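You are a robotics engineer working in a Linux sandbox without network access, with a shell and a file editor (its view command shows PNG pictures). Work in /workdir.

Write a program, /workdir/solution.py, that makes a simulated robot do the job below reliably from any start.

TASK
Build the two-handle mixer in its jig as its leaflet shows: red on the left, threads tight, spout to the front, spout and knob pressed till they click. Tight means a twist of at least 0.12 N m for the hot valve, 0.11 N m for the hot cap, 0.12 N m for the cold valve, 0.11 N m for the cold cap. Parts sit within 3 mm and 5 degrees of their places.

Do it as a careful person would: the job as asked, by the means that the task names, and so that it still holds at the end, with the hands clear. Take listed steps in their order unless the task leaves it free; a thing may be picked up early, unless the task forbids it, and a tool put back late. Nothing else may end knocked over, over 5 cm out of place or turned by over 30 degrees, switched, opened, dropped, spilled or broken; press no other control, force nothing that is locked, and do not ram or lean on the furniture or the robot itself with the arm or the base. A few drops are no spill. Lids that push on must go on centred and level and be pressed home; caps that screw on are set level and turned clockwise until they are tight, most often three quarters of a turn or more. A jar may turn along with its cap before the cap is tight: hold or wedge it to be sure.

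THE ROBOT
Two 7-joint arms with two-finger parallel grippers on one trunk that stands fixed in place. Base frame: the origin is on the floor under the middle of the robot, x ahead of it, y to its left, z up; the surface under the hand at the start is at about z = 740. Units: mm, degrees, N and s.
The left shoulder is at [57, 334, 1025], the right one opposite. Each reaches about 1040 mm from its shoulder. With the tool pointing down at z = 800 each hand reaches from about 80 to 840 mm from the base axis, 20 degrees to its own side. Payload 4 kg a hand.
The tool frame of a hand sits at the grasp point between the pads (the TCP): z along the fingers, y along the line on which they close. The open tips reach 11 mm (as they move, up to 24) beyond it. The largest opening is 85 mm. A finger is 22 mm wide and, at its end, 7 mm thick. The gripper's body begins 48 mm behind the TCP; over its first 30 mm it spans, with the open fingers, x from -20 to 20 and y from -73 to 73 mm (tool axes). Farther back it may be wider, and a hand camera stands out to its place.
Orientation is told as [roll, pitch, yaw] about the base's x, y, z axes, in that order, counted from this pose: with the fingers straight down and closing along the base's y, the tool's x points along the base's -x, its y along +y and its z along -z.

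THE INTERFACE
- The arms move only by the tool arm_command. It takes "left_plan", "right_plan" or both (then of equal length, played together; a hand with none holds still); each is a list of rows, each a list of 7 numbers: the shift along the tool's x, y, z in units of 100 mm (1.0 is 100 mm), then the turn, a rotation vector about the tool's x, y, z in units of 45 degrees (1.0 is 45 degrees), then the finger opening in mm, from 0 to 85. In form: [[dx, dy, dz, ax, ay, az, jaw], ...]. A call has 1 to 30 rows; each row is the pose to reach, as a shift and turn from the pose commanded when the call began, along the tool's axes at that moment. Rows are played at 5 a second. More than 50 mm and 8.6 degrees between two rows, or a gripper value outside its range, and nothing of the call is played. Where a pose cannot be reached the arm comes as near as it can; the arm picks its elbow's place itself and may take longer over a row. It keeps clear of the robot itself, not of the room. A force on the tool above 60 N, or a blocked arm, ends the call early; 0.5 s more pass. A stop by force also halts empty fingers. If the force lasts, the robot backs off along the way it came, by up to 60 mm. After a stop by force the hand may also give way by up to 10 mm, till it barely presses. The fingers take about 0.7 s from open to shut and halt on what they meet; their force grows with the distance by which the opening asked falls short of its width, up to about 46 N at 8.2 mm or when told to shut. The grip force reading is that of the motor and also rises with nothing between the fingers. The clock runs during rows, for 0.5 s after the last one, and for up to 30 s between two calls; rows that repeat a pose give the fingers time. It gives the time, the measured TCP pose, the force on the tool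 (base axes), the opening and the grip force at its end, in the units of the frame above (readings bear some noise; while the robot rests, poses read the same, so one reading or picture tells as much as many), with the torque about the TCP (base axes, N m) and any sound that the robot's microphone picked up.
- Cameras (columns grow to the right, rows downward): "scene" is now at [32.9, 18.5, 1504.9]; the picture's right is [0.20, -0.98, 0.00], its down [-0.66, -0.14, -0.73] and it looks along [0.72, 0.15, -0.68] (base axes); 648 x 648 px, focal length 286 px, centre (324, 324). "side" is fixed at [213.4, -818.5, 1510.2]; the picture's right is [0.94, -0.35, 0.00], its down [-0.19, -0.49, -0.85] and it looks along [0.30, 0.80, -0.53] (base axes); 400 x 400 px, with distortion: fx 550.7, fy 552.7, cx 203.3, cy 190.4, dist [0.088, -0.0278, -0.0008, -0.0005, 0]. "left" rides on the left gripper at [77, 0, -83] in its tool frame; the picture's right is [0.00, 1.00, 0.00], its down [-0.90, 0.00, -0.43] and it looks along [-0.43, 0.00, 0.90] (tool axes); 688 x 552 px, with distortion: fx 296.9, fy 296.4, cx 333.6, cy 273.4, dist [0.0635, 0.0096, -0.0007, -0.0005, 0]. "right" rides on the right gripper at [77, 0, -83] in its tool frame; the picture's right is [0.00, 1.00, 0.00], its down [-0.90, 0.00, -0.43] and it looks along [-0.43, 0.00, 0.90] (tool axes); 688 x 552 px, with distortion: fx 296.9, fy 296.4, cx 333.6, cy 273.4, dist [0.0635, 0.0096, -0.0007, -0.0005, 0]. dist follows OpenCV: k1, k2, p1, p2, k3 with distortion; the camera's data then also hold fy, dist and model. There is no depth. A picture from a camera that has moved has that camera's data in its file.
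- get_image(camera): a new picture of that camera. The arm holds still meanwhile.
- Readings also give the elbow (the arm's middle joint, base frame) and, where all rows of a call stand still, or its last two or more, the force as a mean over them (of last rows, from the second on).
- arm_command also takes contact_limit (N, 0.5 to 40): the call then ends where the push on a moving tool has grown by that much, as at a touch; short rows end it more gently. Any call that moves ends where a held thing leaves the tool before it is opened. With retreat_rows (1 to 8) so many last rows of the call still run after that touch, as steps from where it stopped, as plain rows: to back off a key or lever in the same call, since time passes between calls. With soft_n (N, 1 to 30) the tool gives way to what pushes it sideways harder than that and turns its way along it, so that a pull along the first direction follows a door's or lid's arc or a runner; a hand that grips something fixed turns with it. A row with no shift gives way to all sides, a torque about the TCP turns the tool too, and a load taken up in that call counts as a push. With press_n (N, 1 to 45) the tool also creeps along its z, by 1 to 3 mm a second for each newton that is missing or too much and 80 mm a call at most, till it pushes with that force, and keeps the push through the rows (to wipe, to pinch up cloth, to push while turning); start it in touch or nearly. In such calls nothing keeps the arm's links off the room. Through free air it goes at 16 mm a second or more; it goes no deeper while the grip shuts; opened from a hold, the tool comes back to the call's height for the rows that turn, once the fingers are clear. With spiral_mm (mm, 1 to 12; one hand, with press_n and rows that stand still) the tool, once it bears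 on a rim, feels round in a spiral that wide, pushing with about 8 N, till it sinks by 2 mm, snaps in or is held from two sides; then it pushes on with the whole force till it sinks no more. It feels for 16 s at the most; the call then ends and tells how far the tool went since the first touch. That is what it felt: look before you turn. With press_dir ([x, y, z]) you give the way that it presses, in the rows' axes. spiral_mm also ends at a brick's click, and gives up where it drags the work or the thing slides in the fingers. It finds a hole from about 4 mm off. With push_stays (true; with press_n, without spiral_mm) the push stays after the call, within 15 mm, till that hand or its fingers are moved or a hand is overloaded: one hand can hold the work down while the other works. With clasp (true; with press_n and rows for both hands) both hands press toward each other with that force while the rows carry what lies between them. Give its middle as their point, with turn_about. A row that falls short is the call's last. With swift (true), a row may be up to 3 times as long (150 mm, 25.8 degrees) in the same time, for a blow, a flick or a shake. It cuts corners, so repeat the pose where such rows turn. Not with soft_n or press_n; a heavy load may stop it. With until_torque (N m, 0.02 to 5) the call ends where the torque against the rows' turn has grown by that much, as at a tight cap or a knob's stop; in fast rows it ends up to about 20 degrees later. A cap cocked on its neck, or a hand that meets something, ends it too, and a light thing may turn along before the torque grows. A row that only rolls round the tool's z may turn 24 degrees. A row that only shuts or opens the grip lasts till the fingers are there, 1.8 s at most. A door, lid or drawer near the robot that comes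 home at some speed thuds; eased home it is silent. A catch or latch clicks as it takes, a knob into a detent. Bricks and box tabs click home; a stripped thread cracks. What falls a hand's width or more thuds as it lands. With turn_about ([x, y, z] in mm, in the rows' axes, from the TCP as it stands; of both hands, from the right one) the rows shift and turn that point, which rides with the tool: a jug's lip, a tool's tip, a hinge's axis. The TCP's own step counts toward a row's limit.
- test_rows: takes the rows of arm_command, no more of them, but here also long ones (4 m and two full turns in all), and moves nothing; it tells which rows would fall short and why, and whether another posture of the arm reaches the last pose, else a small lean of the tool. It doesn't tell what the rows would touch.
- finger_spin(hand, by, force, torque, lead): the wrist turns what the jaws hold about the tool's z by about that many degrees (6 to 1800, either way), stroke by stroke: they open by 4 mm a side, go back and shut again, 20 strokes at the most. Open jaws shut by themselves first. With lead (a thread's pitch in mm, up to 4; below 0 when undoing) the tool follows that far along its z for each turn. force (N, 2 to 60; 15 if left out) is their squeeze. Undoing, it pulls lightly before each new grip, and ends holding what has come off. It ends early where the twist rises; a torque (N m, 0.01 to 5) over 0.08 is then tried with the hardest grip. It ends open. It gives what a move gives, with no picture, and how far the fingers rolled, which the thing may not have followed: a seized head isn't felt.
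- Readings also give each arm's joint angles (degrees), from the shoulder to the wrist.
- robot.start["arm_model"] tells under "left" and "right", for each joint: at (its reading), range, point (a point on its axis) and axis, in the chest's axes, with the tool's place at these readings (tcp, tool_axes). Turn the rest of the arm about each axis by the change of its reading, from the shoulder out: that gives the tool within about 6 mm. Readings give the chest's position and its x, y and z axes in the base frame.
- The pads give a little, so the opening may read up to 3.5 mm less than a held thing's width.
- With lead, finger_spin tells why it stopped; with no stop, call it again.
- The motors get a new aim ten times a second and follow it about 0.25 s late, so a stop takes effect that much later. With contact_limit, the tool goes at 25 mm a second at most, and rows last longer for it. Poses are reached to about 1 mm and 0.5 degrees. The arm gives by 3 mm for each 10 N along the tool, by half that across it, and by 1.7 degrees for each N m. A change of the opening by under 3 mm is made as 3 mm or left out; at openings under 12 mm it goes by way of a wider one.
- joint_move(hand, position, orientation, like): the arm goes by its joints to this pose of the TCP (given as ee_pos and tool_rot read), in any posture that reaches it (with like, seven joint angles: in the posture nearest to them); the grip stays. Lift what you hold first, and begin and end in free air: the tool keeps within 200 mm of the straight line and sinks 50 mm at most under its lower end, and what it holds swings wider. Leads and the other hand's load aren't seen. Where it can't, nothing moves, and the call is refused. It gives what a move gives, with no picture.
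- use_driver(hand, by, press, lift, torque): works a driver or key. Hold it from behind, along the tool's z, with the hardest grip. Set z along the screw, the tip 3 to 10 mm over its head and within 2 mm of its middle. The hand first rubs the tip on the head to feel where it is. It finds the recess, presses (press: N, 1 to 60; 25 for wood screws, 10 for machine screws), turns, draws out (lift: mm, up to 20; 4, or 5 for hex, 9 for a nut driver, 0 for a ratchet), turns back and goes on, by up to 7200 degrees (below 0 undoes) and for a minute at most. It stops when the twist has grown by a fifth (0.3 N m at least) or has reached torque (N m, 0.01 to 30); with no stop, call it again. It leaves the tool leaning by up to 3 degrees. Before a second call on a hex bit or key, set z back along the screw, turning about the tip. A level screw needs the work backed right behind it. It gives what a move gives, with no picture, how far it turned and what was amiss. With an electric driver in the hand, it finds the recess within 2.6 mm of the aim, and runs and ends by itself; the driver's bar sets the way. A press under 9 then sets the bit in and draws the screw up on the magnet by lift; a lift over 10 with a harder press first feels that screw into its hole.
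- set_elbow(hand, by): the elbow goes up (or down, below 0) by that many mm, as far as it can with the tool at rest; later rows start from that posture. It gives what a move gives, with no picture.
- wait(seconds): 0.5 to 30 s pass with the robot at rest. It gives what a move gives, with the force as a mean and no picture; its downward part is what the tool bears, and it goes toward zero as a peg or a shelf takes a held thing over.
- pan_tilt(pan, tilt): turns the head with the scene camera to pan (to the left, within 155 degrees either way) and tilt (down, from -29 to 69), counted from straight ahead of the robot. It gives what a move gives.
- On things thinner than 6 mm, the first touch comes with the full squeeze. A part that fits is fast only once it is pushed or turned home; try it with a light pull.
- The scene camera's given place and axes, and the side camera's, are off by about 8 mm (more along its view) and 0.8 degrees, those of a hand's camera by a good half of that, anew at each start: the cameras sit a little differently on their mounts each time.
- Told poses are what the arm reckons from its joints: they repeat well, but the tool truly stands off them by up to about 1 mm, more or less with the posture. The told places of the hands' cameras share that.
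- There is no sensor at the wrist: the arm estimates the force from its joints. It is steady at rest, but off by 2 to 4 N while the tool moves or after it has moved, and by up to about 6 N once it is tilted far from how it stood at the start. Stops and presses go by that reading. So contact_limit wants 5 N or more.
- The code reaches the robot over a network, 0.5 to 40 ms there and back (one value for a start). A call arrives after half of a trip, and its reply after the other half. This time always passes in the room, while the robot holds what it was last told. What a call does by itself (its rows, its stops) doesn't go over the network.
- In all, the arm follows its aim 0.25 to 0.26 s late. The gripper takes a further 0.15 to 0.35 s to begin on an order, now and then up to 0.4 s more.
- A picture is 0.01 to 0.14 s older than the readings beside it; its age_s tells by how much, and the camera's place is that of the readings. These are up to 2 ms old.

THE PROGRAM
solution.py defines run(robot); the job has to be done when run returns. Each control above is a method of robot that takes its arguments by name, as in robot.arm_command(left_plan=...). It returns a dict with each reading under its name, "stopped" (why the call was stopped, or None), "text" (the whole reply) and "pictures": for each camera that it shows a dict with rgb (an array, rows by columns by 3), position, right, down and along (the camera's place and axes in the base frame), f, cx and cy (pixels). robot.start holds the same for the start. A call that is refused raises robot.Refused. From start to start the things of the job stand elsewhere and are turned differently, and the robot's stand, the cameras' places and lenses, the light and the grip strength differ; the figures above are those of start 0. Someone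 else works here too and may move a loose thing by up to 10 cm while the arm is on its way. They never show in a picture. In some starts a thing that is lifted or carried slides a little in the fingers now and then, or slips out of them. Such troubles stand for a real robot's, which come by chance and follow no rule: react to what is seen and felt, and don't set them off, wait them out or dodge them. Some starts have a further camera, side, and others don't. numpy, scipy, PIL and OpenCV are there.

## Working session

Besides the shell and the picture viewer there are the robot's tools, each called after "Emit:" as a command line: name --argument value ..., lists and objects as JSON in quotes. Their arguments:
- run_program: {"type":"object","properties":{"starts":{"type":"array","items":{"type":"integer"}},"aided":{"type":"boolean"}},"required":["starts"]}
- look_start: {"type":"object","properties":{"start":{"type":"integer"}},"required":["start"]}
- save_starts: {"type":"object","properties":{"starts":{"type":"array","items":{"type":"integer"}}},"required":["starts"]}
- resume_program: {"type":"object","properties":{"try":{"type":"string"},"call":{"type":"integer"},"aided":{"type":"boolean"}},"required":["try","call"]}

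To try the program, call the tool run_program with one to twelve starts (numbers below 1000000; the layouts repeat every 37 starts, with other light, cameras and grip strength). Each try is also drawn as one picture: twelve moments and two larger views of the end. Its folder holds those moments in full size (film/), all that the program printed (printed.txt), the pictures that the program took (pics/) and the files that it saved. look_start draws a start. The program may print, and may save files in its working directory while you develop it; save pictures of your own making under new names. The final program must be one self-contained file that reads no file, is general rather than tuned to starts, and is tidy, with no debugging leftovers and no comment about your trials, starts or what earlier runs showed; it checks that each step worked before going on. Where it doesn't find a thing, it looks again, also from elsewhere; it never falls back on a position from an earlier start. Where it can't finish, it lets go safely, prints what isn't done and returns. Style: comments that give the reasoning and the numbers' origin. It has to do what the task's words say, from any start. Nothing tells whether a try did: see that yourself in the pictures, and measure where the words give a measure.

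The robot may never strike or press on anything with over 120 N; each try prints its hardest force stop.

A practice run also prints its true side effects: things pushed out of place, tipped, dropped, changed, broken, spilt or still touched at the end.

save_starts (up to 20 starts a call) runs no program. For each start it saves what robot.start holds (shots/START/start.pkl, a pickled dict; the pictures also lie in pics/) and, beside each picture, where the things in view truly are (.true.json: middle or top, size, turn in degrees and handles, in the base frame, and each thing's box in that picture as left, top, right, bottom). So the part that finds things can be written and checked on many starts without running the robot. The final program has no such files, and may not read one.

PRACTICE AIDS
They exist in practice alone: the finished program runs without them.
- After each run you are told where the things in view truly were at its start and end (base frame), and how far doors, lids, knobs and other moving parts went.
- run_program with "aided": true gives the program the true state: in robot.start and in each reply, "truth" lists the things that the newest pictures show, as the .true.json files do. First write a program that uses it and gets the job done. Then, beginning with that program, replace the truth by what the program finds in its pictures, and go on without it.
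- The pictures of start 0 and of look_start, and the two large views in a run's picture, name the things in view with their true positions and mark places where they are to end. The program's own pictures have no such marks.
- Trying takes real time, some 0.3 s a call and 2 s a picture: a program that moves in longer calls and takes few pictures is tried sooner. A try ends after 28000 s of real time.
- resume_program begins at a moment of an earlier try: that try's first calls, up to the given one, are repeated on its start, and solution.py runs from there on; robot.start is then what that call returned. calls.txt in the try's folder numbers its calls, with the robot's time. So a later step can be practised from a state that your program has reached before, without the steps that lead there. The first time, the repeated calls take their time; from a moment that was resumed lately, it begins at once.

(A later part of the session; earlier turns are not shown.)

```bash
cd /workdir && cat src/d_scene.py; cat t78.py; cat t79.py
```

```text
# ------------------------------------------------------------------------------------------
# What stands where, and how near the hand may come to it.
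# ------------------------------------------------------------------------------------------
AMPLE = 15.0  # a clearance beyond this is no better
HIGHEST_WAY = 1030.0  # keeps the wrist under the shelf, which hangs at z = 1390
SAG = 20.0  # how far a part may slide down in the fingers and still be held: the pads' width


def find_board(view):
    """The work frame from the head's picture, to about 15 mm, or None. The board is the one
    large thing on the table that is bluer than the grey room (blue to red: 1.45 times)."""
    cell = 5.0
    ratio = (view.rgb[..., 2] + 3.0) / (view.rgb[..., 0] + 3.0)
    blue = np.pad((ratio > 1.25 * np.median(ratio))[1:-1, 1:-1], 1)  # nothing beyond the border
    grid = np.stack(np.meshgrid(np.arange(200, 1150, cell), np.arange(-800, 800, cell), [0.0],
                                indexing="ij"), -1)[:, :, 0]
    size = ((BOARD_HIGH - BOARD_LOW) / cell).astype(int)
    best, work = 0.7, None  # the parts on it hide up to a fifth of it
    for yaw in range(-30, 31):
        plane = shifted(z=TABLE_TOP + BOARD_THICKNESS) @ turned(Z, yaw)
        votes = view.sample(blue, view.project(apply(plane, grid))).astype(float)
        share = ndimage.gaussian_filter(ndimage.uniform_filter(votes, size, mode="constant"), 2)
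        if share.max() > best:
            middle = grid[np.unravel_index(share.argmax(), share.shape)]
            best, work = share.max(), plane @ shifted(*middle[:2] - (BOARD_LOW + BOARD_HIGH) / 2)
    return work


class Scene:
    def __init__(self, work, mounted=()):
        self.work = work
        self.adrift = False  # whether the board has been found gone from there
        self.loose = []  # in the base frame
        # Till the tall spout is found, it is taken to point every way from its stand.
        self.keep_out = [Thing("spout", work @ shifted(*SPOUT_STAND) @ turned(Z, turn))
                         for turn in range(0, 360, 45)]
        # In the work frame, so that they go along if the board slides:
        self.board = Thing("board", np.eye(4), BOARD)
        self.fixtures = {name: Thing(name, np.eye(4), shape) for name, shape in FIXTURES.items()}
        self.mounted = dict(mounted)
        # What has failed in the present step: parts that a closer look didn't bear out, and poses
        # of the hand.
        self.mirages, self.tried = [], []

    def placed(self, *things):
        return [thing.at(self.work @ thing.pose) for thing in things]

    @property
    def fixed(self):
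        return self.placed(*self.fixtures.values(), *self.mounted.values())

    def things(self, but=None):
        return [thing for thing in self.fixed + self.loose if not but or thing.tag is not but.tag]

    def obstacles(self, but=None):
        if any(thing.kind == "spout" for thing in self.loose):
            self.keep_out = []
        clouds = [thing.cloud for thing in self.things(but) + self.keep_out]
        return np.vstack(clouds + [apply(self.work, LEAFLET)])

    def staleness(self, tool):
        """A cost on poses like those that have failed, so that a new attempt differs."""
        return sum(1.5 * np.exp(-(np.abs((tool - old) @ [*CAMERA_IN_TOOL, 1]).max() / 30) ** 2)
                   for old in self.tried)

    def floor(self, points, margin=0.0):
        """The height of the board or of the table under the points."""
        xy = apply(inv(self.work), points)[..., :2]
        on_board = ((xy > BOARD_LOW - margin) & (xy < BOARD_HIGH + margin)).all(-1)
        return self.work[2, 3] - BOARD_THICKNESS * ~on_board


CORNERS = np.array(list(itertools.product((0, 1), repeat=3)))


def box_corners(boxes):
    return boxes[:, CORNERS, (0, 1, 2)].reshape(-1, 3)


def hand_clearance(tool, boxes, points):
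    """The least distance from the hand to the points, up to AMPLE."""
    local = tool[:3, :3].T @ points.T - (tool[:3, 3] @ tool[:3, :3])[:, None]
    local[1] = np.abs(local[1])
    least = AMPLE
    for low, high in boxes:
        near = local[:, (local[2] > low[2] - least) & (local[2] < high[2] + least)
                     & (local[0] > low[0] - least) & (local[0] < high[0] + least)]
        outside = np.maximum(low[:, None] - near, near - high[:, None]).clip(0)
        least = np.sqrt((outside * outside).sum(0).min(initial=least ** 2))
    return least


def floor_clearance(scene, tool, boxes):
    corners = apply(tool, box_corners(both_halves(boxes)))
    return (corners[:, 2] - scene.floor(corners, margin=8)).min()


def room_gauge(scene, opening, load):
    """A function that tells how much room the hand and its load have at a pose. The floor counts
    half, to pass over small parts that have been moved. load: in the tool's frame."""
    points = scene.obstacles()
    boxes, nearest = hand_boxes(opening), cKDTree(points)

    def room(tool):
        least = min(hand_clearance(tool, boxes, points), floor_clearance(scene, tool, boxes) / 2)
        if load:
            cloud = apply(tool, load.cloud)
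            least = min(least, (cloud[:, 2].min() - scene.work[2, 3]) / 2,
                        nearest.query(cloud, distance_upper_bound=AMPLE)[0].min())
        return least

    return room


def route(arm, scene, goal, load, margin):
    """Stops on the lowest way up, across and down to the goal that has this much room, or None.
    A load goes higher than it has to, lest it sag and catch on something."""
    # Fingers may take the whole way to open or shut, and their tips reach farther when shut.
    openings = [arm.gap] if load or abs(arm.jaw - arm.gap) < 3 else [arm.gap, arm.jaw]
    start, rooms = arm.aim, [room_gauge(scene, opening, load) for opening in openings]
    ends = np.array([apply(end, [CAMERA_IN_TOOL, Z]) for end in (start, goal)])
    at_ends = np.array([(room(start), room(goal)) for room in rooms])

    def clear(tool):
        """Near its ends, the way needs only about as much room as they have themselves."""
        away = np.abs(apply(tool, [CAMERA_IN_TOOL, Z]) - ends).max((1, 2))
        needs = np.minimum((at_ends - 3 + away / 10).min(1), margin)
        return all(room(tool) > need for room, need in zip(rooms, needs))

    def passable(*legs):
        return all(clear(arm.within_reach(pose)) for leg in legs for pose in arm.way(*leg, 12))

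    def out_from(end):
        """The end itself, or a pose farther back if the hand is under something there."""
        outs = (backed_off(end, back) for back in (0, 40, 80))
        return next((out for out in outs if passable((out, raised(out, 100)), (end, out))), end)

    def across(height, extra):
        up, over = (arm.within_reach(raised(end, max(height - end[2, 3], 0) + extra))
                    for end in (first, last))
        if passable((up, over), (first, up), (over, last)):
            return [start, first, up, over, last, goal]
        return None

    first, last = out_from(start), out_from(goal)
    lowest = HIGHEST_WAY if scene.adrift else min(first[2, 3], last[2, 3])
    for height in np.arange(min(lowest, HIGHEST_WAY - 1), HIGHEST_WAY, 15):
        stops = across(height, 0)
        if stops:
            return (load and across(height, min(SAG, HIGHEST_WAY - height))) or stops
    return None


def travel(arm, scene, goal, load=None):
    """Go to the goal, 12 mm clear of everything or, where it is narrow, 4 mm."""
    stops = route(arm, scene, goal, load, 12) or route(arm, scene, goal, load, 4)
    if not stops:
        raise Trouble(f"no clear way for the {arm.name} hand")
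    arm.sweep([pose for a, b in itertools.pairwise(stops) if np.abs(a - b).max() > 1e-6
               for pose in arm.way(a, b, 30 if load else ROW_SHIFT)])


def viewpoints(arms, scene, point, distance, count, subject=None):
    """Up to count poses of one arm that aim at the point from well different directions.
    The camera sees the tool's axis from 50 mm beyond the TCP on, between the open fingers."""
    points, boxes = scene.obstacles(), hand_boxes(OPEN)
    screens = scene.things(subject) if subject else []
    options = []
    for arm in arms:
        back = unit((arm.shoulder - point) * [1, 1, 0])
        for lean, around in [(0, 0), (15, 0)] + list(itertools.product((25, 40), (-50, 0, 50))):
            tip = lean * np.cross(Z, apply(turned(Z, around), back))
            for roll in range(-135, 136, 45):
                aimed = tool_pose(point, heading(-back) + roll, tip)
                for farther in (0, 40, 80, 120) if subject else (0,):
                    tool = backed_off(aimed, distance + farther)
                    cost = arm.effort(tool) + lean / 40 + np.linalg.norm(point - arm.shoulder) / 100
                    if (cost < np.inf and hand_clearance(tool, boxes, points) >= AMPLE
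                            and floor_clearance(scene, tool, boxes) > AMPLE):
                        eye = apply(tool, CAMERA_IN_TOOL)
                        cost += farther / 50 + scene.staleness(tool)
                        if subject:
                            cost += 8 * screened(subject.sample, eye, screens).mean()
                        options.append((cost, arm, tool, unit(eye - point)))
                        break
    chosen = []
    while options and len(chosen) < count:
        chosen.append(min(options, key=lambda option: option[0] + sum(
            3 * np.exp(-(angle(option[3], other[3]) / 30) ** 2) for other in chosen)))
        options = [option for option in options
                   if option[1] is chosen[0][1] and option is not chosen[-1]]
    return [(arm, tool) for _, arm, tool, _ in chosen]


def calibrate(arm, scene, views):
    """Fit the camera's place on the hand, and the board's place on the table, to the fixtures
    in the views. Returns the share of their outline that fits in the end."""
    work = scene.work
    board = apply(work, np.mgrid[-80:160:10, -300:300:10, :1].reshape(3, -1).T)
    arm.board_colour = np.median(np.vstack(
        [view.sample(view.rgb, view.project(board[view.shows(board)])) for view in views]), 0)
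    spread = np.array([3, 3, 6, 0.5, 0.5, 0.5, 20, 20, 2])

    def frame(x):
        return work @ shifted(*x[6:8]) @ turned(Z, x[8])

    def mount(x):
        return shifted(*x[:3]) @ turned(x[3:6])

    def to_camera(x, view):
        return inv(view.told @ mount(x)) @ frame(x)

    def update(x):
        arm.mount, scene.work = mount(x), frame(x)
        return scene.work

    def misses(x):
        return np.r_[x / spread, np.ravel([view.pixels(apply(to_camera(x, view), point)) - seen
                                           for view, point, seen in sightings]) / 2]

    # The small round fixtures, each sought by itself, bring the fit near; all edges finish it.
    x = np.zeros(len(spread))
    for reach in (40, 14):
        sightings = []
        for view, mark in itertools.product(views, scene.fixed[:6]):
            if view.shows(mark.centre, 20):
                (score,), (pose,) = slide(mark.shape, mark.pose[None], [view], reach)
                if score > 0.2:
                    sightings.append((view, mark.shape.centre, view.project(mark.at(pose).centre)))
        x = least_squares(misses, x, loss="soft_l1", x_scale=spread).x
        update(x)
    solve(scene.fixtures.values(), views, to_camera, x, spread, (4, 3, 3, 2, 1.5, 1.5), update,
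          scene.fixed + scene.keep_out)
    arm.mount_doubt = 2.0
    found, total = support(scene.placed(*scene.fixtures.values()), views, scene.fixed)
    return found / max(total, 1.0)


def track(scene, views, load=()):
    """Refit the work frame: the board is loose, and the arm's reckoning errs with its posture."""
    work = scene.work
    centred = [thing for thing in scene.mounted.values() if thing.kind.endswith(("valve", "cap"))]

    def frame(x):
        return work @ shifted(*x[:2]) @ turned(Z, x[2])

    others = scene.things() + list(load)
    x = solve([*scene.fixtures.values(), *centred], views,
              lambda x, view: inv(view.camera) @ frame(x), np.zeros(3), (1, 1, 0.05),
              (5, 3, 2, 1.5), frame, others)
    scene.work = frame(x)
    # Half of the outline or more has an edge under it, and about a tenth by chance.
    found, total = support(scene.placed(*scene.fixtures.values()), views, others)
    if total > 300 and found < 0.2 * total:
        scene.adrift = True
        raise Trouble("the board has slid")
from raw import *
D=pickle.load(open('v/inhand.pkl','rb'))
def mk(d):
    a=FakeArm('left'); a.pose=d['tool']; a.gap=d['gap']; a.mount=d['mount']; a.mount_doubt=2.0; a.board_colour=d['colour']
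    return View(d['pic'],a)
def in_hand(load,view,R=(20,14,10,6,4,3,2,1.5),sp=(4,0.3,4,4,0.7,4)):
    pads=shifted(z=tip_reach(view.opening)-8); to_view=inv(view.camera); fits=[]
    down=view.tool[:3,:3].T@-Z*[1,0,1]
    for sag,sw in itertools.product(range(0,41,5),(-10,0,10)):
        start=inv(pads)@shifted(*sag*down)@load.pose
        def pose(x): return view.tool@pads@shifted(*x[:3])@turned((x[4],sw+x[3],0))@start@turned(Z,x[5])
        x=solve([load.at(np.eye(4))],[view],lambda x,view:to_view@pose(x),np.zeros(6),sp,R,pose,())
        f=load.at(pose(x)); fits.append((agreement(f,[view]),sag,sw,f))
    return sorted(fits,key=lambda f:-f[0])
if __name__=='__main__':
  ims=[]
  for d in D:
    v=mk(d); load=Thing('spout',d['held']); t0=time.time(); F=in_hand(load,v); e=v.tool@d['held']
    s=f"{d['run'][1:3]}:{d['run'].split('start')[1]} s{d['short']} "
    for a,sag,sw,f in F[:2]: s+=f"| {a:.2f} {(f.pose-e)[:3,3].round(0)} t{angle(f.pose[:3,2],e[:3,2]):.0f} "
    print(s.replace('  ',' ').replace('. ',' ').replace('.]',']'),flush=True)
    ims.append(label(overlay(v,[F[0][3]],sc=260,half=260,centre=apply(v.tool,(30,0,-20))),d['run']))
  print(time.time()-t0); sheet(ims,W=1560)
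from raw import *
V,scene=rawviews('045_start1998')
st=pickle.load(open('v/state2011.pkl','rb'))[2]; readings=dict(st); arms=[Arm(None,readings,n) for n in('left','right')]
for s in STEPS[:11]: scene.mounted[s.name]=Thing(s.kind,shifted(s.x,s.y,s.home))
vs=[V[n] for n in(537,539,541,543,545)]; track(scene,vs)
search(['spout'],scene,vs); sp=scene.loose[0]; print(apply(inv(scene.work),sp.centre),agreement(sp,vs))
plan,direct=plan_step(arms,scene,sp,STEPS[-1],arms); arm=plan.arm
tool=plan.take@plan.grasp; print(direct,plan.cost,plan.grip,apply(inv(scene.work),tool[:3,3]),side_and_lean(tool))
print('seen tool',apply(inv(scene.work),V[547].tool[:3,3]),side_and_lean(V[547].tool))
arm.aim=V[545].tool; arm.jaw=plan.grip.wide+plan.grip.play; readings['left_finger_gap']=85
print(route(arm,scene,backed_off(tool,40),None,4) is not None)
for op in(85,32): 
    room=room_gauge(scene,op,None); print(op,[round(room(backed_off(tool,b)),1) for b in range(0,130,10)],[round(room(raised(backed_off(tool,40),b)),1) for b in range(0,130,10)])
sheet([label(half(full(V[n],[sp]),0.75),n) for n in(543,545,547,569,571,573)],W=1560)
```

```bash
cd /workdir && ls -lt t8*.py t7[89].py; cat t80.py t81.py t82.py; cat raw.py zdev.py; cat mk.sh final.sh
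```

```text
-rw-r--r-- 1 agent agent 1121 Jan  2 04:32 t79.py
-rw-r--r-- 1 agent agent 1393 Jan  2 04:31 t78.py
-rw-r--r-- 1 agent agent  865 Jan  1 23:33 t82.py
-rw-r--r-- 1 agent agent  316 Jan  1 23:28 t81.py
-rw-r--r-- 1 agent agent  783 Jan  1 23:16 t80.py
-rw-r--r-- 1 agent agent 2258 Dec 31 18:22 t8.py
from t78 import *
yaw=lambda t:wrap(heading(t.pose[:3,0]),90)
for p in ([4,18.5,22,26,29.25,5.5,2.25,11],[4,18.5,22,26,29.25,5.5,2.25,10],[3.8,19,22,26,29,5.8,2.5,10],[3.8,19,22,26,29,5.8,2.5,11],[4,19,22,26,29,6,3,10],[4,19,22,26,29,6,3,11],[3.5,19,22,26,29,5.5,3,11],None):
    sh=shape(*p) if p else SHAPES['handle']; E={1:[],2:[]}; S=[]; H=[]
    for c in C:
        fn,step,true,sc,V,others=c
        b=best_fit(at(sh,c,0),[at(sh,c,a).pose for a in range(-45,45,3)],V,others,spread=(1,1,2,0.2,0.2,5))
        E[len(V)].append(yaw(b)-true); S.append(agreement(b,V,others)); H.append((b.pose-at(sh,c,0).pose)[2,3])
    print(p,'score',round(np.mean(S),3),'h',round(np.mean(H),2),'one',np.round([np.mean(E[1]),np.std(E[1]),np.abs(E[1]).max()],2),'two',np.round(E[2],1),flush=True)
from t74 import *
E={1:[],2:[]}
for fn,step,true in cases():
    sc,V,load=case(fn); track(sc,V)
    class J: scene=sc; held=[]; seated=Job.seated
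    part,h,s=Job.on_seat(J(),step,V,{0})
    E[len(V)].append(round(wrap(heading(part.pose[:3,0]),90)-true,1)); print(round(h,1),round(s,2),end=' | ')
print(); print(E)
exec(open("bench.py").read())
new=SHAPES['handle']
hub = lathe([(4.3, 1.2), (5.5, 0), (11, 0), (11, 20), (5.5, 20), (4.3, 18.8), (4.3, 1.2)],CHROME)
arm = [(0, 9), (3.5, 9)] + [(5.5 * np.sin(phi), 23.5 - 5.5 * np.cos(phi)) for phi in np.linspace(0.69, np.pi, 9)]
old=Shape(hub, *(lathe(arm, CHROME, shifted(z=10) @ turned(Z, spin) @ turned(Y, 90), 16) for spin in (0, 90, 180, 270)))
if sys.argv[1]=='old': SHAPES['handle']=old
out=[]
for fn in sorted(glob.glob('v/cases/*_search_*.pkl')):
    c=pickle.load(open(fn,'rb'))
    if 'handle' not in c['arg']: continue
    c,scene,V=load(fn); n=len(scene.loose); k=[a for a in c['arg'] if a=='handle']
    search(k,scene,V)
    out.append(f"{tag(fn)} {len(k)} "+' '.join(f"e{err(t,V):.0f}s{likeness(t,views_of(t.sample,V,scene.things(t),4),scene.things()):.2f}" for t in scene.loose[n:]))
    print(out[-1],flush=True)
from dev import *
import os
class FakeArm:
    def __init__(s,name): s.name=name; s.mount=np.eye(4); s.mount_doubt=6.0; s.pose=np.eye(4); s.gap=85.0
CAM=np.eye(4); CAM[:3,3]=CAMERA_IN_TOOL
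def rawviews(run,gaps={}):
    C=np.load('/workdir/v/C.npy')
    arms={n:FakeArm(n) for n in('left','right')}; V={}; sv=None
    for p in sorted(glob.glob(f'runs/{run}/pics/*.png'),key=lambda p:int(os.path.basename(p).split('_')[0])):
        n,c=os.path.basename(p)[:-4].split('_'); n=int(n)
        if n==0: continue
        d=json.load(open(p[:-4]+'.json')); d['rgb']=cv2.imread(p)[...,::-1]
        if c=='scene': sv=sv or View(d); continue
        told=shifted(*d['position']); told[:3,:3]=np.stack([d[a] for a in('right','down','along')],1)
        arms[c].pose=told@inv(C); arms[c].gap=gaps.get(n,85.0)
        V[n]=View(d,arms[c]); V[n].n=n
    fn=f'/workdir/v/rawcal_{run}.pkl'
    if os.path.exists(fn):
        work,m=pickle.load(open(fn,'rb')); scene=Scene(work)
        for n,a in arms.items(): a.mount,a.board_colour=m[n]; a.mount_doubt=2.0
    else:
        scene=Scene(find_board(sv))
        for n,a in arms.items(): print(calibrate(a,scene,[v for v in V.values() if v.arm is a][:11 if n=='left' else 9]))
        pickle.dump((scene.work,{n:(a.mount,a.board_colour) for n,a in arms.items()}),open(fn,'wb'))
    scene.keep_out=[]
    return V,scene


# ---- development harness (not part of the final file) ----
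import pickle as _pk, time as _tm, traceback as _tb, resource as _rs
np.set_printoptions(precision=1, suppress=True, linewidth=200, legacy='1.25')
_run, _print = run, print
def _unpack(fn,upto):
    T=[]; f=open(fn,'rb')
    while len(T)<upto: T.append(_pk.load(f))
    return T
def _decoded(r): return dict(r,pictures={c:dict(p,rgb=cv2.imdecode(p['rgb'],1)) for c,p in r['pictures'].items()})
class _Proxy:
    def __init__(s, robot, tape=None):
        s._r=robot; s.Refused=robot.Refused; s.log=open('log.txt','w'); s.f=open('tape.pkl','wb'); s.n=0; s.old=tape or []
        s.start=_decoded(s.old[0][2]) if s.old else robot.start
        s.record('start',{},s.start); s.t0=_tm.process_time(); s.now=0; s.w0=_tm.time()
    def record(s,name,kw,r):
        pics={c:dict(p,rgb=cv2.imencode('.png',np.ascontiguousarray(p['rgb']),[cv2.IMWRITE_PNG_COMPRESSION,1])[1]) for c,p in (r.get('pictures') or {}).items()}
        _pk.dump((name,kw,dict(r,pictures=pics)),s.f); s.f.flush(); s.n+=1
    def __getattr__(s, name):
        def call(**kw):
            while s.n<len(s.old) and s.old[s.n][0]=='dev': s.record('dev',s.old[s.n][1],_decoded(s.old[s.n][2]))
            n=s.n
            if n<len(s.old):
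                if s.old[n][0]!=name: raise SystemExit(f'tape differs at {n}: {name} / {s.old[n][0]}')
                r=_decoded(s.old[n][2])
            else:
                if s.now>_BUDGET: raise SystemExit('budget')
                r=getattr(s._r,name)(**kw)
            s.now=r.get('time_s',s.now)
            s.record(name,kw,r)
            h=kw.get('hand') or kw.get('camera') or ('left' if 'left_plan' in kw else 'right')
            if h in ('left','right') and h+'_ee_pos' in r:
                notes=[l[:110] for l in r['text'].split('\n') if not l.startswith(('left_','right_','time_s','chest','head pan','stops so')) and 'joints allow' not in l]
                rows=kw.get(h+'_plan',[]); o={k:v for k,v in kw.items() if not k.endswith('_plan') and k not in('hand','camera','press_dir')}
                s.log.write(f"{n} t{r['time_s']} w{_tm.time()-s.w0:.0f} {h[0].upper()} {name[:5]}{len(rows) or ''} {o or ''} {r[h+'_ee_pos']} {r[h+'_tool_rot']} F{r[h+'_ft_force']} T{r[h+'_torque'][2]} g{r[h+'_finger_gap']} q{[round(q) for q in r[h+'_joint angles']]} e{[round(q) for q in r[h+'_elbow']]} {notes or ''}\n".replace(', ',','))
                if _SPY and 'truth' in r and n>=len(s.old) and rows and 885<r[h+'_ee_pos'][2]<900 and rows[-1][6] in (0,34) and 23<r[h+'_finger_gap']<35.5 and not 25<r[h+'_finger_gap']<33.3:
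                    p=s._r.get_image(camera=h); s.record('dev',{'camera':h},p)
                    s.log.write(f"## {[(t['name'][:6],t['centre'][1:],t['yaw']) for t in p['truth'] if t['name'] in ('cross handle','hot valve','cold valve','hot cap','cold cap') and abs(t['centre'][1]-r[h+'_ee_pos'][1])<30]}\n")
            else: s.log.write(f'{n} {name} {r["text"][:300]!r}\n')
            s.log.flush(); return r
        return call
_RESUME=None; _BUDGET=3500; _SPY=False; _DROPS=0; _SEED=3
_rng=np.random.default_rng(0); _dropped=set(); _travel=travel
def travel(arm,scene,goal,load=None):
    if not(load and _DROPS and load.kind+str(len(scene.mounted)) not in _dropped): return _travel(arm,scene,goal,load)
    _dropped.add(load.kind+str(len(scene.mounted)))
    if _rng.random()>_DROPS*{"rod":3.5,"spout":3,"knob":2}.get(load.kind,1): return _travel(arm,scene,goal,load)
    def sweep(poses):
        del arm.sweep
        k=int(_rng.integers(1,len(poses)+1)); arm.sweep(poses[:k]); where=arm.pose[:3,3]
        arm.jaw=min(arm.gap+16,85); arm.sweep((poses[k:]+poses[-1:]*3)[:3]); arm.grip(arm.jaw); arm.call('wait',seconds=1.0); arm.grip(0)
        print('DROP',load.kind,k,len(poses),apply(inv(scene.work),where))
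        raise Trouble('the part slipped out of the fingers')
    arm.sweep=sweep
    try: _travel(arm,scene,goal,load)
    finally: arm.__dict__.pop('sweep',None)
def run(robot):
    global print,_rng
    P=_Proxy(robot,_unpack(_RESUME[0],_RESUME[1]+1) if _RESUME else None)
    _rng=np.random.default_rng(int(abs(P.start['left_ee_pos'][0])*10)+_SEED)
    def print(*a,**k):
        P.log.write('# '+' '.join(map(str,a))+'\n'); P.log.flush(); lines.append(' '.join(map(str,a)))
    lines=[]
    try: _run(P)
    except BaseException: print(_tb.format_exc())
    _print(lines[-1][-300:] if lines else '', f'| cpu {_tm.process_time()-P.t0:.0f}s {_rs.getrusage(0).ru_maxrss//1024}MB')
_ASKEW=0; _forced=set(); _cs=Job.check_square
def _check_square(self,step):
    if step.name not in _forced and _ASKEW:
        _forced.add(step.name)
        if _rng.random()<_ASKEW:
            self.scene.loose.append(self.seated(step)); del self.scene.mounted[step.name]
            raise Trouble('askew, forced')
    _cs(self,step)
Job.check_square=_check_square
_MISS=0.7; _lw=Job.lower
def _lower(self,arm,tool,near,may_search=True):
    if self.load.kind=='rod' and not may_search and 'miss' not in _forced:
        _forced.add('miss')
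        if _rng.random()<_MISS:
            d=shifted(*4.5*towards(_rng.random()*360)); print('MISS',d[:2,3]); tool=d@tool; arm.move(d@arm.aim)
    return _lw(self,arm,tool,near,may_search)
Job.lower=_lower
#!/bin/bash
cat src/[a-h]_*.py zdev.py > solution.py
if [ -n "$1" ]; then echo "_RESUME=('/workdir/runs/$1/tape.pkl',$2)" >> solution.py; fi
python -c "import ast;ast.parse(open('solution.py').read())"
#!/bin/bash
cat src/[a-h]_*.py | grep -v "# DEV$" > final.py
python -c "import ast;ast.parse(open('final.py').read())"
```

```bash
cd /workdir && sed -n 1,345p src/b_vision.py
```

```text
# ------------------------------------------------------------------------------------------
# Vision. Chrome mirrors whatever is near, so things are known by their edges: a shape is laid
# over several pictures at once, and colour only tells the painted parts from each other.
# ------------------------------------------------------------------------------------------
DIRECTIONS = 8     # edge directions that the search tells apart
SEARCH_STEP = 2.0  # and the places


def screened(points, eye, things):
    """Which of the points the things hide from the eye."""
    hidden = np.zeros(len(points), bool)
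    if len(points):
        rays = unit(eye - points)
        for thing in things:
            aside = np.linalg.norm(np.cross(thing.centre - points, rays), axis=1)
            if aside.min() < thing.shape.radius:
                local = inv(thing.pose)
                hidden |= thing.shape.hides(apply(local, points + 1.5 * rays), apply(local, eye))
    return hidden


class View:
    """A picture from a hand's camera, or from the head's if no arm is given."""

    def __init__(self, picture, arm=None):
        self.arm = arm
        self.tool, self.opening = (arm.pose, arm.gap) if arm else (None, None)
        self.rgb = np.ascontiguousarray(picture["rgb"])
        self.size = np.array(self.rgb.shape[1::-1])
        self.focal = np.array([picture["f"], picture.get("fy", picture["f"])])
        self.middle = np.array([picture["cx"], picture["cy"]]) - 0.5  # told from a pixel's corner
        self.distortion = picture.get("dist", np.zeros(5))
        self.told = shifted(*picture["position"])
        self.told[:3, :3] = np.stack([picture[axis] for axis in ("right", "down", "along")], 1)

    @property
    def camera(self):
        return self.told @ self.arm.mount if self.arm else self.told

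    def pixels(self, points):
        """Where points given in the camera's frame show."""
        k1, k2, p1, p2, _ = self.distortion
        depth = np.maximum(points[..., 2], 1.0)
        x, y = np.clip(points[..., 0] / depth, -3, 3), np.clip(points[..., 1] / depth, -3, 3)
        r2 = x * x + y * y
        grow = 1 + k1 * r2 + k2 * r2 * r2
        return self.middle + self.focal * np.stack(
            [x * grow + 2 * p1 * x * y + p2 * (r2 + 2 * x * x),
             y * grow + 2 * p2 * x * y + p1 * (r2 + 2 * y * y)], -1)

    def project(self, points):
        return self.pixels(apply(inv(self.camera), points))

    def shows(self, points, margin=None):
        """Which points lie in the picture and not behind the hand."""
        uv = self.project(points)
        border = 6 + (margin or 0)
        inside = ((uv > border) & (uv < self.size - 1 - border)).all(-1)
        to_tool = inv(self.tool)
        eye = apply(to_tool, self.camera[:3, 3])
        rays = apply(to_tool, points) - eye + 1e-9
        margin = self.arm.mount_doubt if margin is None else margin
        for low, high in both_halves(hand_boxes(self.opening)[:5]):
            ends = np.stack([(low - margin - eye) / rays, (high + margin - eye) / rays])
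            enter, leave = ends.min(0).max(-1), ends.max(0).min(-1)
            inside &= ~((enter < leave) & (enter < 1) & (leave > 0))
        return inside

    @cached_property
    def image(self):
        """The square root evens out the contrast between shadow and light."""
        roots = cv2.GaussianBlur(np.sqrt(self.rgb.astype(np.float32) + 4), (0, 0), 0.8)
        return (1024 * roots).astype(np.int16)

    def gradient(self):
        """Size and direction of the colour gradient."""
        smooth = cv2.GaussianBlur(self.image.astype(np.float32), (0, 0), 0.6)
        gx, gy = (cv2.Sobel(smooth, -1, *order) / 8 for order in ((1, 0), (0, 1)))
        xx, yy, xy = (np.einsum("ijk,ijk->ij", a, b) for a, b in ((gx, gx), (gy, gy), (gx, gy)))
        size = np.sqrt((xx + yy + np.hypot(xx - yy, 2 * xy)) / 2)
        return size, np.arctan2(2 * xy, xx - yy) / 2

    @cached_property
    def grain(self):
        """Most of a picture is bare board or table, so the median gradient is its noise."""
        return max(float(np.median(self.gradient()[0][:self.size[1] // 2])), 38.0)

    @cached_property
    def edges(self):
        """Thin edges, from 0 (grain, soft shadows) to 255 (sharp and clear)."""
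        size, direction = self.gradient()
        u, v = np.meshgrid(*(np.arange(n, dtype=np.float32) for n in self.size))
        du, dv = np.cos(direction), np.sin(direction)
        beside = {k: cv2.remap(size, u + k * du, v + k * dv, cv2.INTER_LINEAR)
                  for k in (-3, -1, 1, 3)}
        height = (size - np.minimum(beside[-3], beside[3])) / self.grain
        crest = (size >= beside[-1]) & (size > beside[1])
        return (255 * crest * np.clip((height - 1.5) / 3, 0, 1)).astype(np.uint8)

    @cached_property
    def edge_maps(self):
        """For each direction, how near an edge of about that direction is, from 0 to 255.
        The slack is what SEARCH_STEP makes in pixels on the table."""
        slack = SEARCH_STEP * 0.8 * self.focal[0] / (self.camera[2, 3] - TABLE_TOP)
        slack = np.clip(slack, 1.5, 3.5)
        reach = np.arange(-int(2 * slack), int(2 * slack) + 1)
        maps, direction = [], self.gradient()[1]
        for k in range(DIRECTIONS):
            agree = np.cos(direction - k * np.pi / DIRECTIONS) ** 2
            found = (self.edges * np.clip((agree - 0.72) / 0.2, 0, 1)).astype(np.uint8)
            for axis in (0, 1):
                fading = [cv2.convertScaleAbs(found, alpha=np.exp(-0.5 * (d / slack) ** 2))
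                          for d in reach]
                found = np.max([np.roll(image, d, axis) for image, d in zip(fading, reach)], 0)
            maps.append(found)
        return np.array(maps)

    @cached_property
    def paints(self):
        """For each pixel, one bit for each material whose colour it has. Colours are logarithms
        of red and blue over green, less the board's, which takes out the light's and the camera's
        cast. So measured, the table and the knob lie at (0.1, -0.2), wood at (0.3, -0.5), brass
        at (0.35, -1.2), red at (1.3, -0.3) and blue at (-0.5, 0.5); the limits lie between."""
        r, g, b = cv2.split(np.log((cv2.GaussianBlur(self.rgb, (0, 0), 0.8) + np.float32(3))
                                   / (self.arm.board_colour + 3).astype(np.float32)))
        x, y = r - g, b - g
        red = x + 0.45 * y > 0.25
        blue = (y > 0.2) | ((y > 0.03) & (y + 0.6 * x > 0.09))
        grey = ~red & ~blue & (y > -0.36)
        # A cap's white letter is a thin stroke in which even the weakest channel is bright.
        weakest = np.log(self.rgb.min(2) + np.float32(10))
        stroke = cv2.morphologyEx(weakest, cv2.MORPH_TOPHAT, np.ones((11, 11))) > 0.5
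        letter = ndimage.maximum_filter(stroke, 9)
        maps = {HOLE: ~letter, LETTER: letter, CHROME: grey, RED: red, BLUE: blue,
                BRASS: ~red & (y < -0.55), WOOD: ~red & (y < -0.3) & (y > -0.8),
                WHITE: grey & (y < -0.07) & (g > -0.45)}
        return sum(found.astype(np.uint8) << material for material, found in maps.items())

    def strangeness(self, known, points):
        """How many edges that the known things don't account for lie round each point: their
        length in a square of 30 mm, in units of its side."""
        edges = self.edges.copy()
        for thing in known:
            cloud = apply(inv(self.camera) @ thing.pose, thing.shape.cloud)
            uv = self.pixels(cloud[cloud[:, 2] > 30]).astype(np.int32)
            for u, v in uv[((uv > -5) & (uv < self.size + 5)).all(1)].tolist():
                cv2.circle(edges, (u, v), 4, 0, -1)
        total = cv2.integral(edges) / 255
        half = 15 * self.focal[0] / np.linalg.norm(points - self.camera[:3, 3], axis=1)[:, None]
        (u0, v0), (u1, v1) = (np.clip(self.project(points) + d, 0, self.size).astype(int).T
                              for d in (-half, half))
        return (total[v1, u1] - total[v0, u1] - total[v1, u0] + total[v0, u0]) / (2 * half[:, 0])

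    def sample(self, image, uv):
        u, v = np.clip(np.round(uv), 0, self.size - 1).astype(int).T
        return image[v.T, u.T]

    def hidden(self, points, others):
        return ~self.shows(points) | screened(points, self.camera[:3, 3], others)

    def outline(self, thing, others=()):
        """The thing's visible edge points (in its own frame), their pixels, the edges' normals
        in the picture, and their lengths in pixels."""
        shape = thing.shape
        drawn = shape.outline(apply(inv(thing.pose), self.camera[:3, 3]))
        drawn = drawn[~self.hidden(apply(thing.pose, shape.edge_points[drawn]), others)]
        points = shape.edge_points[drawn]
        to_camera = inv(self.camera) @ thing.pose
        uv = self.pixels(apply(to_camera, points))
        step = 2 * (self.pixels(apply(to_camera, points + shape.edge_steps[drawn] / 2)) - uv)
        return points, uv, unit(step[:, ::-1] * [-1, 1]), np.linalg.norm(step, axis=1)

    def nearest_edges(self, uv, normals, reach):
        """For each pixel the offset along its normal to the likeliest edge within reach, and
        how clear (0 to 1) that edge is."""
        offsets = np.arange(-reach - 3, reach + 3.01, 0.5)
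        lines = uv[:, None] + offsets[:, None] * normals[:, None]
        along = (normals[:, ::-1] * [-1, 1])[:, None]
        rows = [cv2.remap(self.image, (lines + k * along).astype(np.float32), None,
                          cv2.INTER_CUBIC, borderMode=cv2.BORDER_REPLICATE).astype(np.float32)
                for k in (-1.5, 0, 1.5)]
        profile = sum(rows) / 3
        slope = np.linalg.norm(profile[:, 2:] - profile[:, :-2], axis=2)
        sideways = np.linalg.norm(rows[2] - rows[0], axis=2)[:, 5:-5] / 3
        left, mid, right = slope[:, 3:-5], slope[:, 4:-4], slope[:, 5:-3]
        height = (mid - np.minimum(slope[:, :-8], slope[:, 8:])) / self.grain
        clear = (np.clip((height - 1.0) / 3, 0, 1) * (mid >= left) * (mid > right)
                 * np.clip(2 - 3.5 * sideways / (mid + 1e-6), 0, 1))
        offsets = offsets[5:-5] + 0.25 * (left - right) / np.minimum(left - 2 * mid + right, -1e-6)
        pick = np.argmax(clear * mid ** 0.3 * np.exp(-np.minimum((offsets / reach) ** 2, 9)), 1)
        index = np.arange(len(uv))
        return offsets[index, pick], clear[index, pick]


def solve(things, views, to_camera, x, spread, reaches, update, others):
    """Edge fit of parameters x, which are expected within the spread of 0. The things are given
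    in one frame, which to_camera(x, view) takes to a camera's and update(x) to the base's.
    Each round looks for edges within a shorter reach."""
    spread = np.asarray(spread, float)
    for reach in reaches:
        pairs, frame = [], update(x)
        for thing, view in itertools.product(things, views):
            placed = thing.at(frame @ thing.pose)
            points, uv, normals, length = view.outline(
                placed, [other for other in others if other.tag is not thing.tag])
            if len(points):
                offset, clear = view.nearest_edges(uv, normals, reach)
                pairs.append((view, apply(thing.pose, points), uv + offset[:, None] * normals,
                              normals, clear * np.minimum(length, 5) / 5))
        if not pairs:
            break

        def misses(x):
            return np.concatenate([
                ((view.pixels(apply(to_camera(x, view), points)) - edge) * normals).sum(1)
                for view, points, edge, normals, _ in pairs])

        trust = np.concatenate([pair[-1] for pair in pairs])
        miss = misses(x)
        slopes = np.stack([(misses(x + 0.01 * e) - miss) / 0.01 for e in np.eye(len(x))], 1)
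        step = np.zeros(len(x))
        for _ in range(6):  # reweighted least squares: stray edges lose their say
            weight = trust / (1 + ((miss + slopes @ step) / (0.3 * reach)) ** 2)
            step = -np.linalg.solve(slopes.T * weight @ slopes + np.diag(spread ** -2),
                                    slopes.T @ (weight * miss) + x / spread ** 2)
        x = x + step
    update(x)
    return x


def refine(thing, views, others=(), spread=(5, 5, 5, 10, 10, 10), reaches=(4, 3, 2, 1.5, 1.5)):
    """The thing moved to where it fits the pictures best. spread is how far it may be off,
    along and about the base's axes through its centre."""
    pivot = shifted(*thing.centre)
    rest = inv(pivot) @ thing.pose
    to_view = {view: inv(view.camera) for view in views}

    def pose(x):
        return pivot @ shifted(*x[:3]) @ turned(x[3:]) @ rest

    x = solve([thing.at(np.eye(4))], views, lambda x, view: to_view[view] @ pose(x), np.zeros(6),
              spread, reaches, pose, others)
    return thing.at(pose(x))


def best_fit(thing, poses, views, others, **how):
    """The thing refined from whichever of the four most promising poses ends best."""
    poses = sorted(poses, key=lambda pose: -agreement(thing.at(pose), views, others))[:4]
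    fits = [refine(thing.at(pose), views, others, **how) for pose in poses]
    return max(fits, key=lambda fit: agreement(fit, views, others))


def support(things, views, others):
    """How many pixels of the things' visible outline have an edge under them, and of how many."""
    found = total = 0.0
    for thing, view in itertools.product(things, views):
        points, uv, normals, length = view.outline(
            thing, [other for other in others if other.tag is not thing.tag])
        if len(points):
            offset, clear = view.nearest_edges(uv, normals, 2.0)
            found += length @ (clear * np.exp(-np.minimum((offset / 1.3) ** 2, 9)))
            total += length.sum()
    return found, total


def agreement(thing, views, others=()):
    """The share of the thing's visible outline that has an edge under it."""
    found, total = support([thing], views, others)
    return found / max(total, 40.0)  # under 40 pixels of outline prove little


def likeness(thing, views, others=()):
    """The agreement of the outline, lessened by the share of the surface that is off colour."""
    others = [other for other in others if other.tag is not thing.tag]
    right = []
    for view in views:
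        eye = apply(inv(thing.pose), view.camera[:3, 3]) - thing.shape.centre
        _, _, faces, paint = sketch(thing.shape, tuple(np.round(8 * unit(eye))))
        faces = apply(thing.pose, faces)
        seen = ~view.hidden(faces, others)
        u, v = np.round(view.project(faces[seen])).astype(int).T
        right += list(view.paints[v, u] >> paint[seen] & 1)
    return agreement(thing, views, others) * sum(right) / max(len(right), 4)


@cache
def sketch(shape, direction):
    """A few points of the outline as seen from a direction, the edges' ways there, and a few
    points of the surface with their paint."""
    eye = shape.centre + 250 * unit(np.array(direction))
    drawn = shape.outline(eye)
    facing = (shape.normals * unit(eye - shape.points)).sum(1)
    faces = np.flatnonzero((facing > 0.3) & (shape.paint < PLAIN))
    faces = faces[~shape.hides(shape.points[faces] + 1.2 * shape.normals[faces], eye)]
    length = np.linalg.norm(np.cross(shape.edge_steps[drawn], unit(eye - shape.centre)), axis=1)

    def spread(indices, weights, count):
        total = np.cumsum(weights)
        return indices[np.searchsorted(total, (np.arange(count) + 0.5) / count * total[-1])]

    area, paint = (facing * shape.areas)[faces], shape.paint[faces]
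    drawn = spread(drawn, length, 64)
    faces = spread(faces, area / np.bincount(paint, area)[paint], 24)  # each paint counts alike
    return (shape.edge_points[drawn], shape.edge_steps[drawn],
            shape.points[faces], shape.paint[faces])


def slide(shape, poses, views, reach):
    """Slide the shape over the table from each pose, by up to reach either way.
    Returns each pose's best score and that pose moved to its best place."""
    steps = np.arange(-reach, reach + 0.1, SEARCH_STEP)
    shifts = np.stack(np.meshgrid(steps, steps, [0.0]), -1).reshape(-1, 3)
    centre = apply(poses[0], shape.centre)
    edge_score = paint_score = 0.0
    for view in views:
        width, area = view.size[0], view.size.prod()
        to_camera = inv(view.camera) @ poses
        eyes = np.round(8 * unit(inv(to_camera)[:, :3, 3] - shape.centre))
        sketches = [sketch(shape, tuple(eye)) for eye in eyes]
        points, ways, faces, paint = map(np.array, zip(*sketches))
        uv, ahead, face_uv = (
            view.pixels(local @ to_camera[:, :3, :3].transpose(0, 2, 1) + to_camera[:, None, :3, 3])
            for local in (points, points + ways / 2, faces))
        way = ahead - uv
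        sector = np.round(np.arctan2(way[..., 0], -way[..., 1]) / np.pi * DIRECTIONS) % DIRECTIONS
        moves = (np.round(view.project(centre + shifts) - view.project(centre)) @ (1, width))

        def slid(maps, pixels, layer=0):
            index = (layer * area + np.round(pixels) @ (1, width)).astype(np.int32)
            return maps.take(index[..., None] + moves.astype(np.int32), mode="clip")

        edge_score += slid(view.edge_maps, uv, sector).mean(1) / 255 / len(views)
        right = slid(view.paints, face_uv) >> paint[..., None].astype(np.uint8) & 1
        paint_score += right.mean(1) / len(views)
    score = edge_score * paint_score ** 2
    best = poses.copy()
    best[:, :3, 3] += shifts[score.argmax(1)]
    return score.max(1), best
```

```bash
cd /workdir && sed -n 60,275p src/c_arm.py; grep -n "LEAFLET" -B3 -A6 src/a_base.py | sed -n 1,60p; cat ed.py
```

```text
        except self.robot.Refused as refusal:
            raise Trouble(f"a call was refused: {refusal}") from None
        self.readings.update(reply)
        if any(line.startswith("heard") and ("snap" in line or "click" in line)
               for line in reply["text"].splitlines()):
            self.readings["clicked"] = True
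        return reply

    def reading(self, name):
        return np.array(self.readings[f"{self.name}_{name}"], float)

    @property
    def gap(self):
        return float(self.reading("finger_gap"))

    @property
    def pose(self):
        roll, pitch, yaw = self.reading("tool_rot")
        return (shifted(*self.reading("ee_pos")) @ turned(Z, yaw) @ turned(Y, pitch)
                @ turned(X, roll) @ FINGERS_DOWN)

    def look(self):
        return View(self.call("get_image", camera=self.name)["pictures"][self.name], self)

    # What the arm can reach.
    def span(self, tool):
        """From the shoulder to the wrist."""
        return tool[:3, 3] - self.hand * tool[:3, 2] - self.shoulder

    def roll(self, tool):
        """About the last joint's angle: 0 with the camera on the side away from the shoulder."""
        return wrap(side_and_lean(tool)[0] - heading(self.span(tool)))

    def effort(self, tool):
        """0 for an easy pose, about 1 close to a limit, infinite beyond."""
        span, fingers = self.span(tool), tool[:3, 2]
        length, lean = np.linalg.norm(span), angle(fingers, -Z)
        if not FOLDED < length < self.stretch or lean > 92 or span[0] < 120:
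            return np.inf
        out = span / length
        along = (self.upper_arm ** 2 - self.forearm ** 2 + length ** 2) / (2 * length)
        aside = np.sqrt(self.upper_arm ** 2 - along ** 2)

        def elbow(side):
            return along * out + aside * unit(side - side @ out * out)

        # The arm tends to swing its elbow to the side opposite to where the fingers point, and
        # can't raise it from there unless the wrist is bent well backward.
        swung = elbow(-fingers)
        backward = angle(span - swung, out) - angle(fingers, out)
        sag = -swung[2] if backward < 25 else -np.inf
        near = 1 + np.array([(length - self.stretch) / 40, (sag - 15) / 100,
                             (angle(span - elbow(Z), fingers) - 110) / 20,  # joint 6 ends at 117
                             (abs(self.roll(tool)) - 155 + lean / 3) / 60])  # joint 7 at 175
        return np.inf if near.max() > 1 else float((np.maximum(near, 0) ** 2).sum())

    def within_reach(self, tool):
        """The pose, moved level to or from the shoulder as far as the arm's length asks."""
        span = self.span(tool)
        level = span * [1, 1, 0]
        length = np.clip(np.linalg.norm(span), FOLDED, self.stretch)
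        return shifted(*unit(level) * np.sqrt(max(length ** 2 - span[2] ** 2, 0)) - level) @ tool

    def way(self, start, goal, step=ROW_SHIFT):
        """Poses from start to goal, the wrist rolling the way round that its last joint can."""
        (side, lean), (goal_side, goal_lean) = side_and_lean(start), side_and_lean(goal)
        twist = wrap(goal_side - side)
        roll = self.roll(start)
        if abs(roll) > 150:  # which end of its range the joint is at, only the reading tells
            roll = -self.side * self.reading("joint angles")[6]
        roll += twist + wrap(heading(self.span(start)) - heading(self.span(goal)))
        if abs(roll - self.roll(goal)) > 180 and abs(twist) > 10:
            twist -= 360 * np.sign(roll - self.roll(goal))
        shift = goal[:3, 3] - start[:3, 3]
        count = int(max(np.linalg.norm(shift) / step,
                        (abs(twist) + np.linalg.norm(goal_lean - lean)) / ROW_TURN)) + 1
        return [tool_pose(start[:3, 3] + t * shift, side + t * twist, lean + t * (goal_lean - lean))
                for t in np.arange(1, count + 1) / count]

    # Moves.
    def play(self, poses, **options):
        """Go through the poses. Returns why the arm stopped early, or None."""
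        if np.linalg.norm(rotation_vector(inv(self.aim) @ poses[0])) > ROW_TURN + 0.3:
            poses = [*self.way(self.aim, poses[0]), *poses[1:]]
        for first in range(0, len(poses), ROWS):
            steps = [inv(self.aim) @ pose for pose in poses[first:first + ROWS]]
            rows = [[*(step[:3, 3] / 100).tolist(), *(rotation_vector(step) / 45).tolist(),
                     float(self.jaw)] for step in steps]
            reply = self.call("arm_command", **{f"{self.name}_plan": rows}, **options)
            stopped = reply["stopped"]
            if not stopped and "out of reach" in reply["text"]:
                stopped = "out of reach"
            self.note_aim(self.aim @ steps[-1], stopped or "press_n" in options)
            if "left the tool" in (stopped or ""):
                raise Trouble("the part slipped out of the fingers")
            if stopped:
                return stopped
        return None

    def note_aim(self, told, changed):
        """The tool ends at random within about 1 mm of its aim, so the readings correct the
        reckoned aim only little by little, unless the call has changed it. They don't while
        the fingers are at work: a fixed part draws the tool off an aim that stays as it was."""
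        off = inv(told) @ self.pose
        shift, turn = off[:3, 3], rotation_vector(off)
        astray = np.linalg.norm(shift) > 2.5 or np.linalg.norm(turn) > 1.5
        share = 1 if changed else 0 if self.at_work else 1 if astray else 0.25
        self.aim = told @ shifted(*share * shift) @ turned(turn, share)

    def follow(self, poses):
        stopped = self.play(poses)
        if stopped:
            raise Trouble(f"the {self.name} arm stopped: {stopped}")

    def move(self, goal, step=ROW_SHIFT):
        self.at_work = False
        self.follow(self.way(self.aim, goal, step))

    def sweep(self, poses):
        """Go through poses in free air. A hand that leans far draws the elbow down to the table,
        so it goes a few rows at a time and the elbow is raised in between."""
        legs = itertools.pairwise([self.aim] + [self.within_reach(pose) for pose in poses])
        poses = [pose for leg in legs for pose in self.way(*leg, ROW_SHIFT + 5)]
        for leaning, run in itertools.groupby(poses, lambda pose: angle(pose[:3, 2], -Z) > 50):
            for rows in itertools.batched(run, 3 if leaning else ROWS):
                self.follow(rows)
                if self.reading("elbow")[2] < LOWEST_ELBOW:
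                    self.call("set_elbow", hand=self.name, by=120)

    @property
    def contorted(self):
        """Whether the shoulder or the wrist is bent backward, or the forearm is turned over."""
        _, shoulder, _, _, forearm, wrist, _ = self.reading("joint angles")
        return shoulder < -10 or wrist < 0 or abs(forearm) > 100

    @property
    def parked(self):
        """The upper arm stands upright there, so joints 1 and 3 are free to turn against each
        other; by 50 degrees that does no harm."""
        return (np.linalg.norm((self.pose - self.parking)[:3, 3]) < 30
                and np.abs(self.reading("joint angles") - REST_POSTURE).max() < 50)

    def tool_at(self, joints):
        """The tool's pose at these joint angles, by the arm's model."""
        model = self.model
        chest, tool = shifted(*self.readings["chest position"]), shifted(*model["tcp"])
        tool[:3, :3] = np.transpose(model["tool_axes"])
        turns = map(turned_about, model["point"], model["axis"], joints - model["at"])
        return np.linalg.multi_dot([chest, *turns, tool])

    def unwind(self):
        """Go by the joints into the rest posture, no lower than the parking place. The robot
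        refuses a move that swings the tool far, so this is done by bits of different sizes."""
        for most in (60, 60, 60, 360, 30, 30) * 3:
            if self.parked:
                return
            joints = self.reading("joint angles")
            joints += (REST_POSTURE - joints) * min(most / np.abs(REST_POSTURE - joints).max(), 1)
            tool = self.tool_at(joints)
            tool[2, 3] = max(tool[2, 3], self.parking[2, 3])
            turn = Rotation.from_matrix((tool @ FINGERS_DOWN)[:3, :3]).as_euler("xyz", degrees=True)
            with suppress(Trouble):
                self.call("joint_move", hand=self.name, position=tool[:3, 3].tolist(),
                          orientation=turn.tolist(), like=joints.tolist())
            self.aim = self.pose
        raise Trouble(f"the {self.name} arm can't get back to its parking place")

    def feel(self, goal):
        """Go slowly towards the goal till something is touched. Returns how far short it ends.
        The force reading may end the move in free air, so a touch has to repeat."""
        direction = unit(goal[:3, 3] - self.aim[:3, 3])
        for _ in range(6):
            before = self.pose[:3, 3]
            stopped = self.play(self.way(self.aim, goal, 10), contact_limit=TOUCH)
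            if not stopped or direction @ (self.pose[:3, 3] - before) < 1.0:
                break
        return direction @ (goal[:3, 3] - self.pose[:3, 3])

    def grip(self, jaw):
        self.jaw, self.at_work = min(jaw, OPEN), True
        self.play([self.aim])

    @property
    def push(self):
        return self.reading("ft_force")[2]

    @property
    def bending(self):
        """How far the tool gives way, upward and outward, for each newton that it pushes down
        with (as read off the told poses under load)."""
        return 0.55 * Z + 0.17 * unit(self.span(self.aim) * [1, 1, 0])

    @property
    def downward(self):
        return (self.aim[:3, :3].T @ -Z).tolist()

    def press(self, force, point):
        """Push straight down with this force for a moment. The rows keep the fingertips over the
        point while the arm bends, so that they don't drag the part sideways."""
        tips = apply(self.pose, tip_reach(self.gap) * Z)
        back = (point - tips - (force - self.push) * self.bending) * [1, 1, 0]
        rows = [shifted(*back * (1 - 0.7 ** k) / (1 - 0.7 ** 6)) @ self.aim for k in range(1, 7)]
        return self.play(rows, press_n=force, press_dir=self.downward)

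    def spiral(self):
        self.play([self.aim] * 6, press_n=12, press_dir=self.downward, spiral_mm=4)

    def ease(self, at_rest):
        """Take the push off, lest the arm spring forward when the fingers open. at_rest: the
        push that was read in free air."""
        for _ in range(3):
            if self.push - at_rest > 4:
                self.move(shifted(*(self.push - at_rest) * self.bending) @ self.aim, 5)
                self.aim = self.pose
297-BOARD = Shape(block(*BOARD_HIGH - BOARD_LOW, -BOARD_THICKNESS, 0, PLAIN, hollow=0.99,
298-                    place=shifted(*(BOARD_LOW + BOARD_HIGH) / 2)), opaque=False)
299-# The leaflet, 420 mm wide, leans back behind the board, up to 60 mm off its middle.
300:LEAFLET = np.array([(222 + 0.6 * z, y, z) for y in range(-270, 271, 10) for z in range(0, 270, 10)])
301-
302-
303-class Thing:
304-    """A shape at a pose. Its tag stays the same wherever it is put."""
305-
306-    def __init__(self, kind, pose, shape=None, tag=None):
def sub(fn, old, new, count=1):
    fn='/workdir/src/'+fn if '/' not in fn else fn
    s=open(fn).read()
    assert old in s, (fn, old[:70])
    open(fn,'w').write(s.replace(old,new) if count==0 else s.replace(old,new,count))
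def between(fn, a, b, new):
    fn='/workdir/src/'+fn if '/' not in fn else fn
    s=open(fn).read()
    i=s.index(a); j=s.index(b,i+1) if b else len(s)
    open(fn,'w').write(s[:i]+new+s[j:])
```

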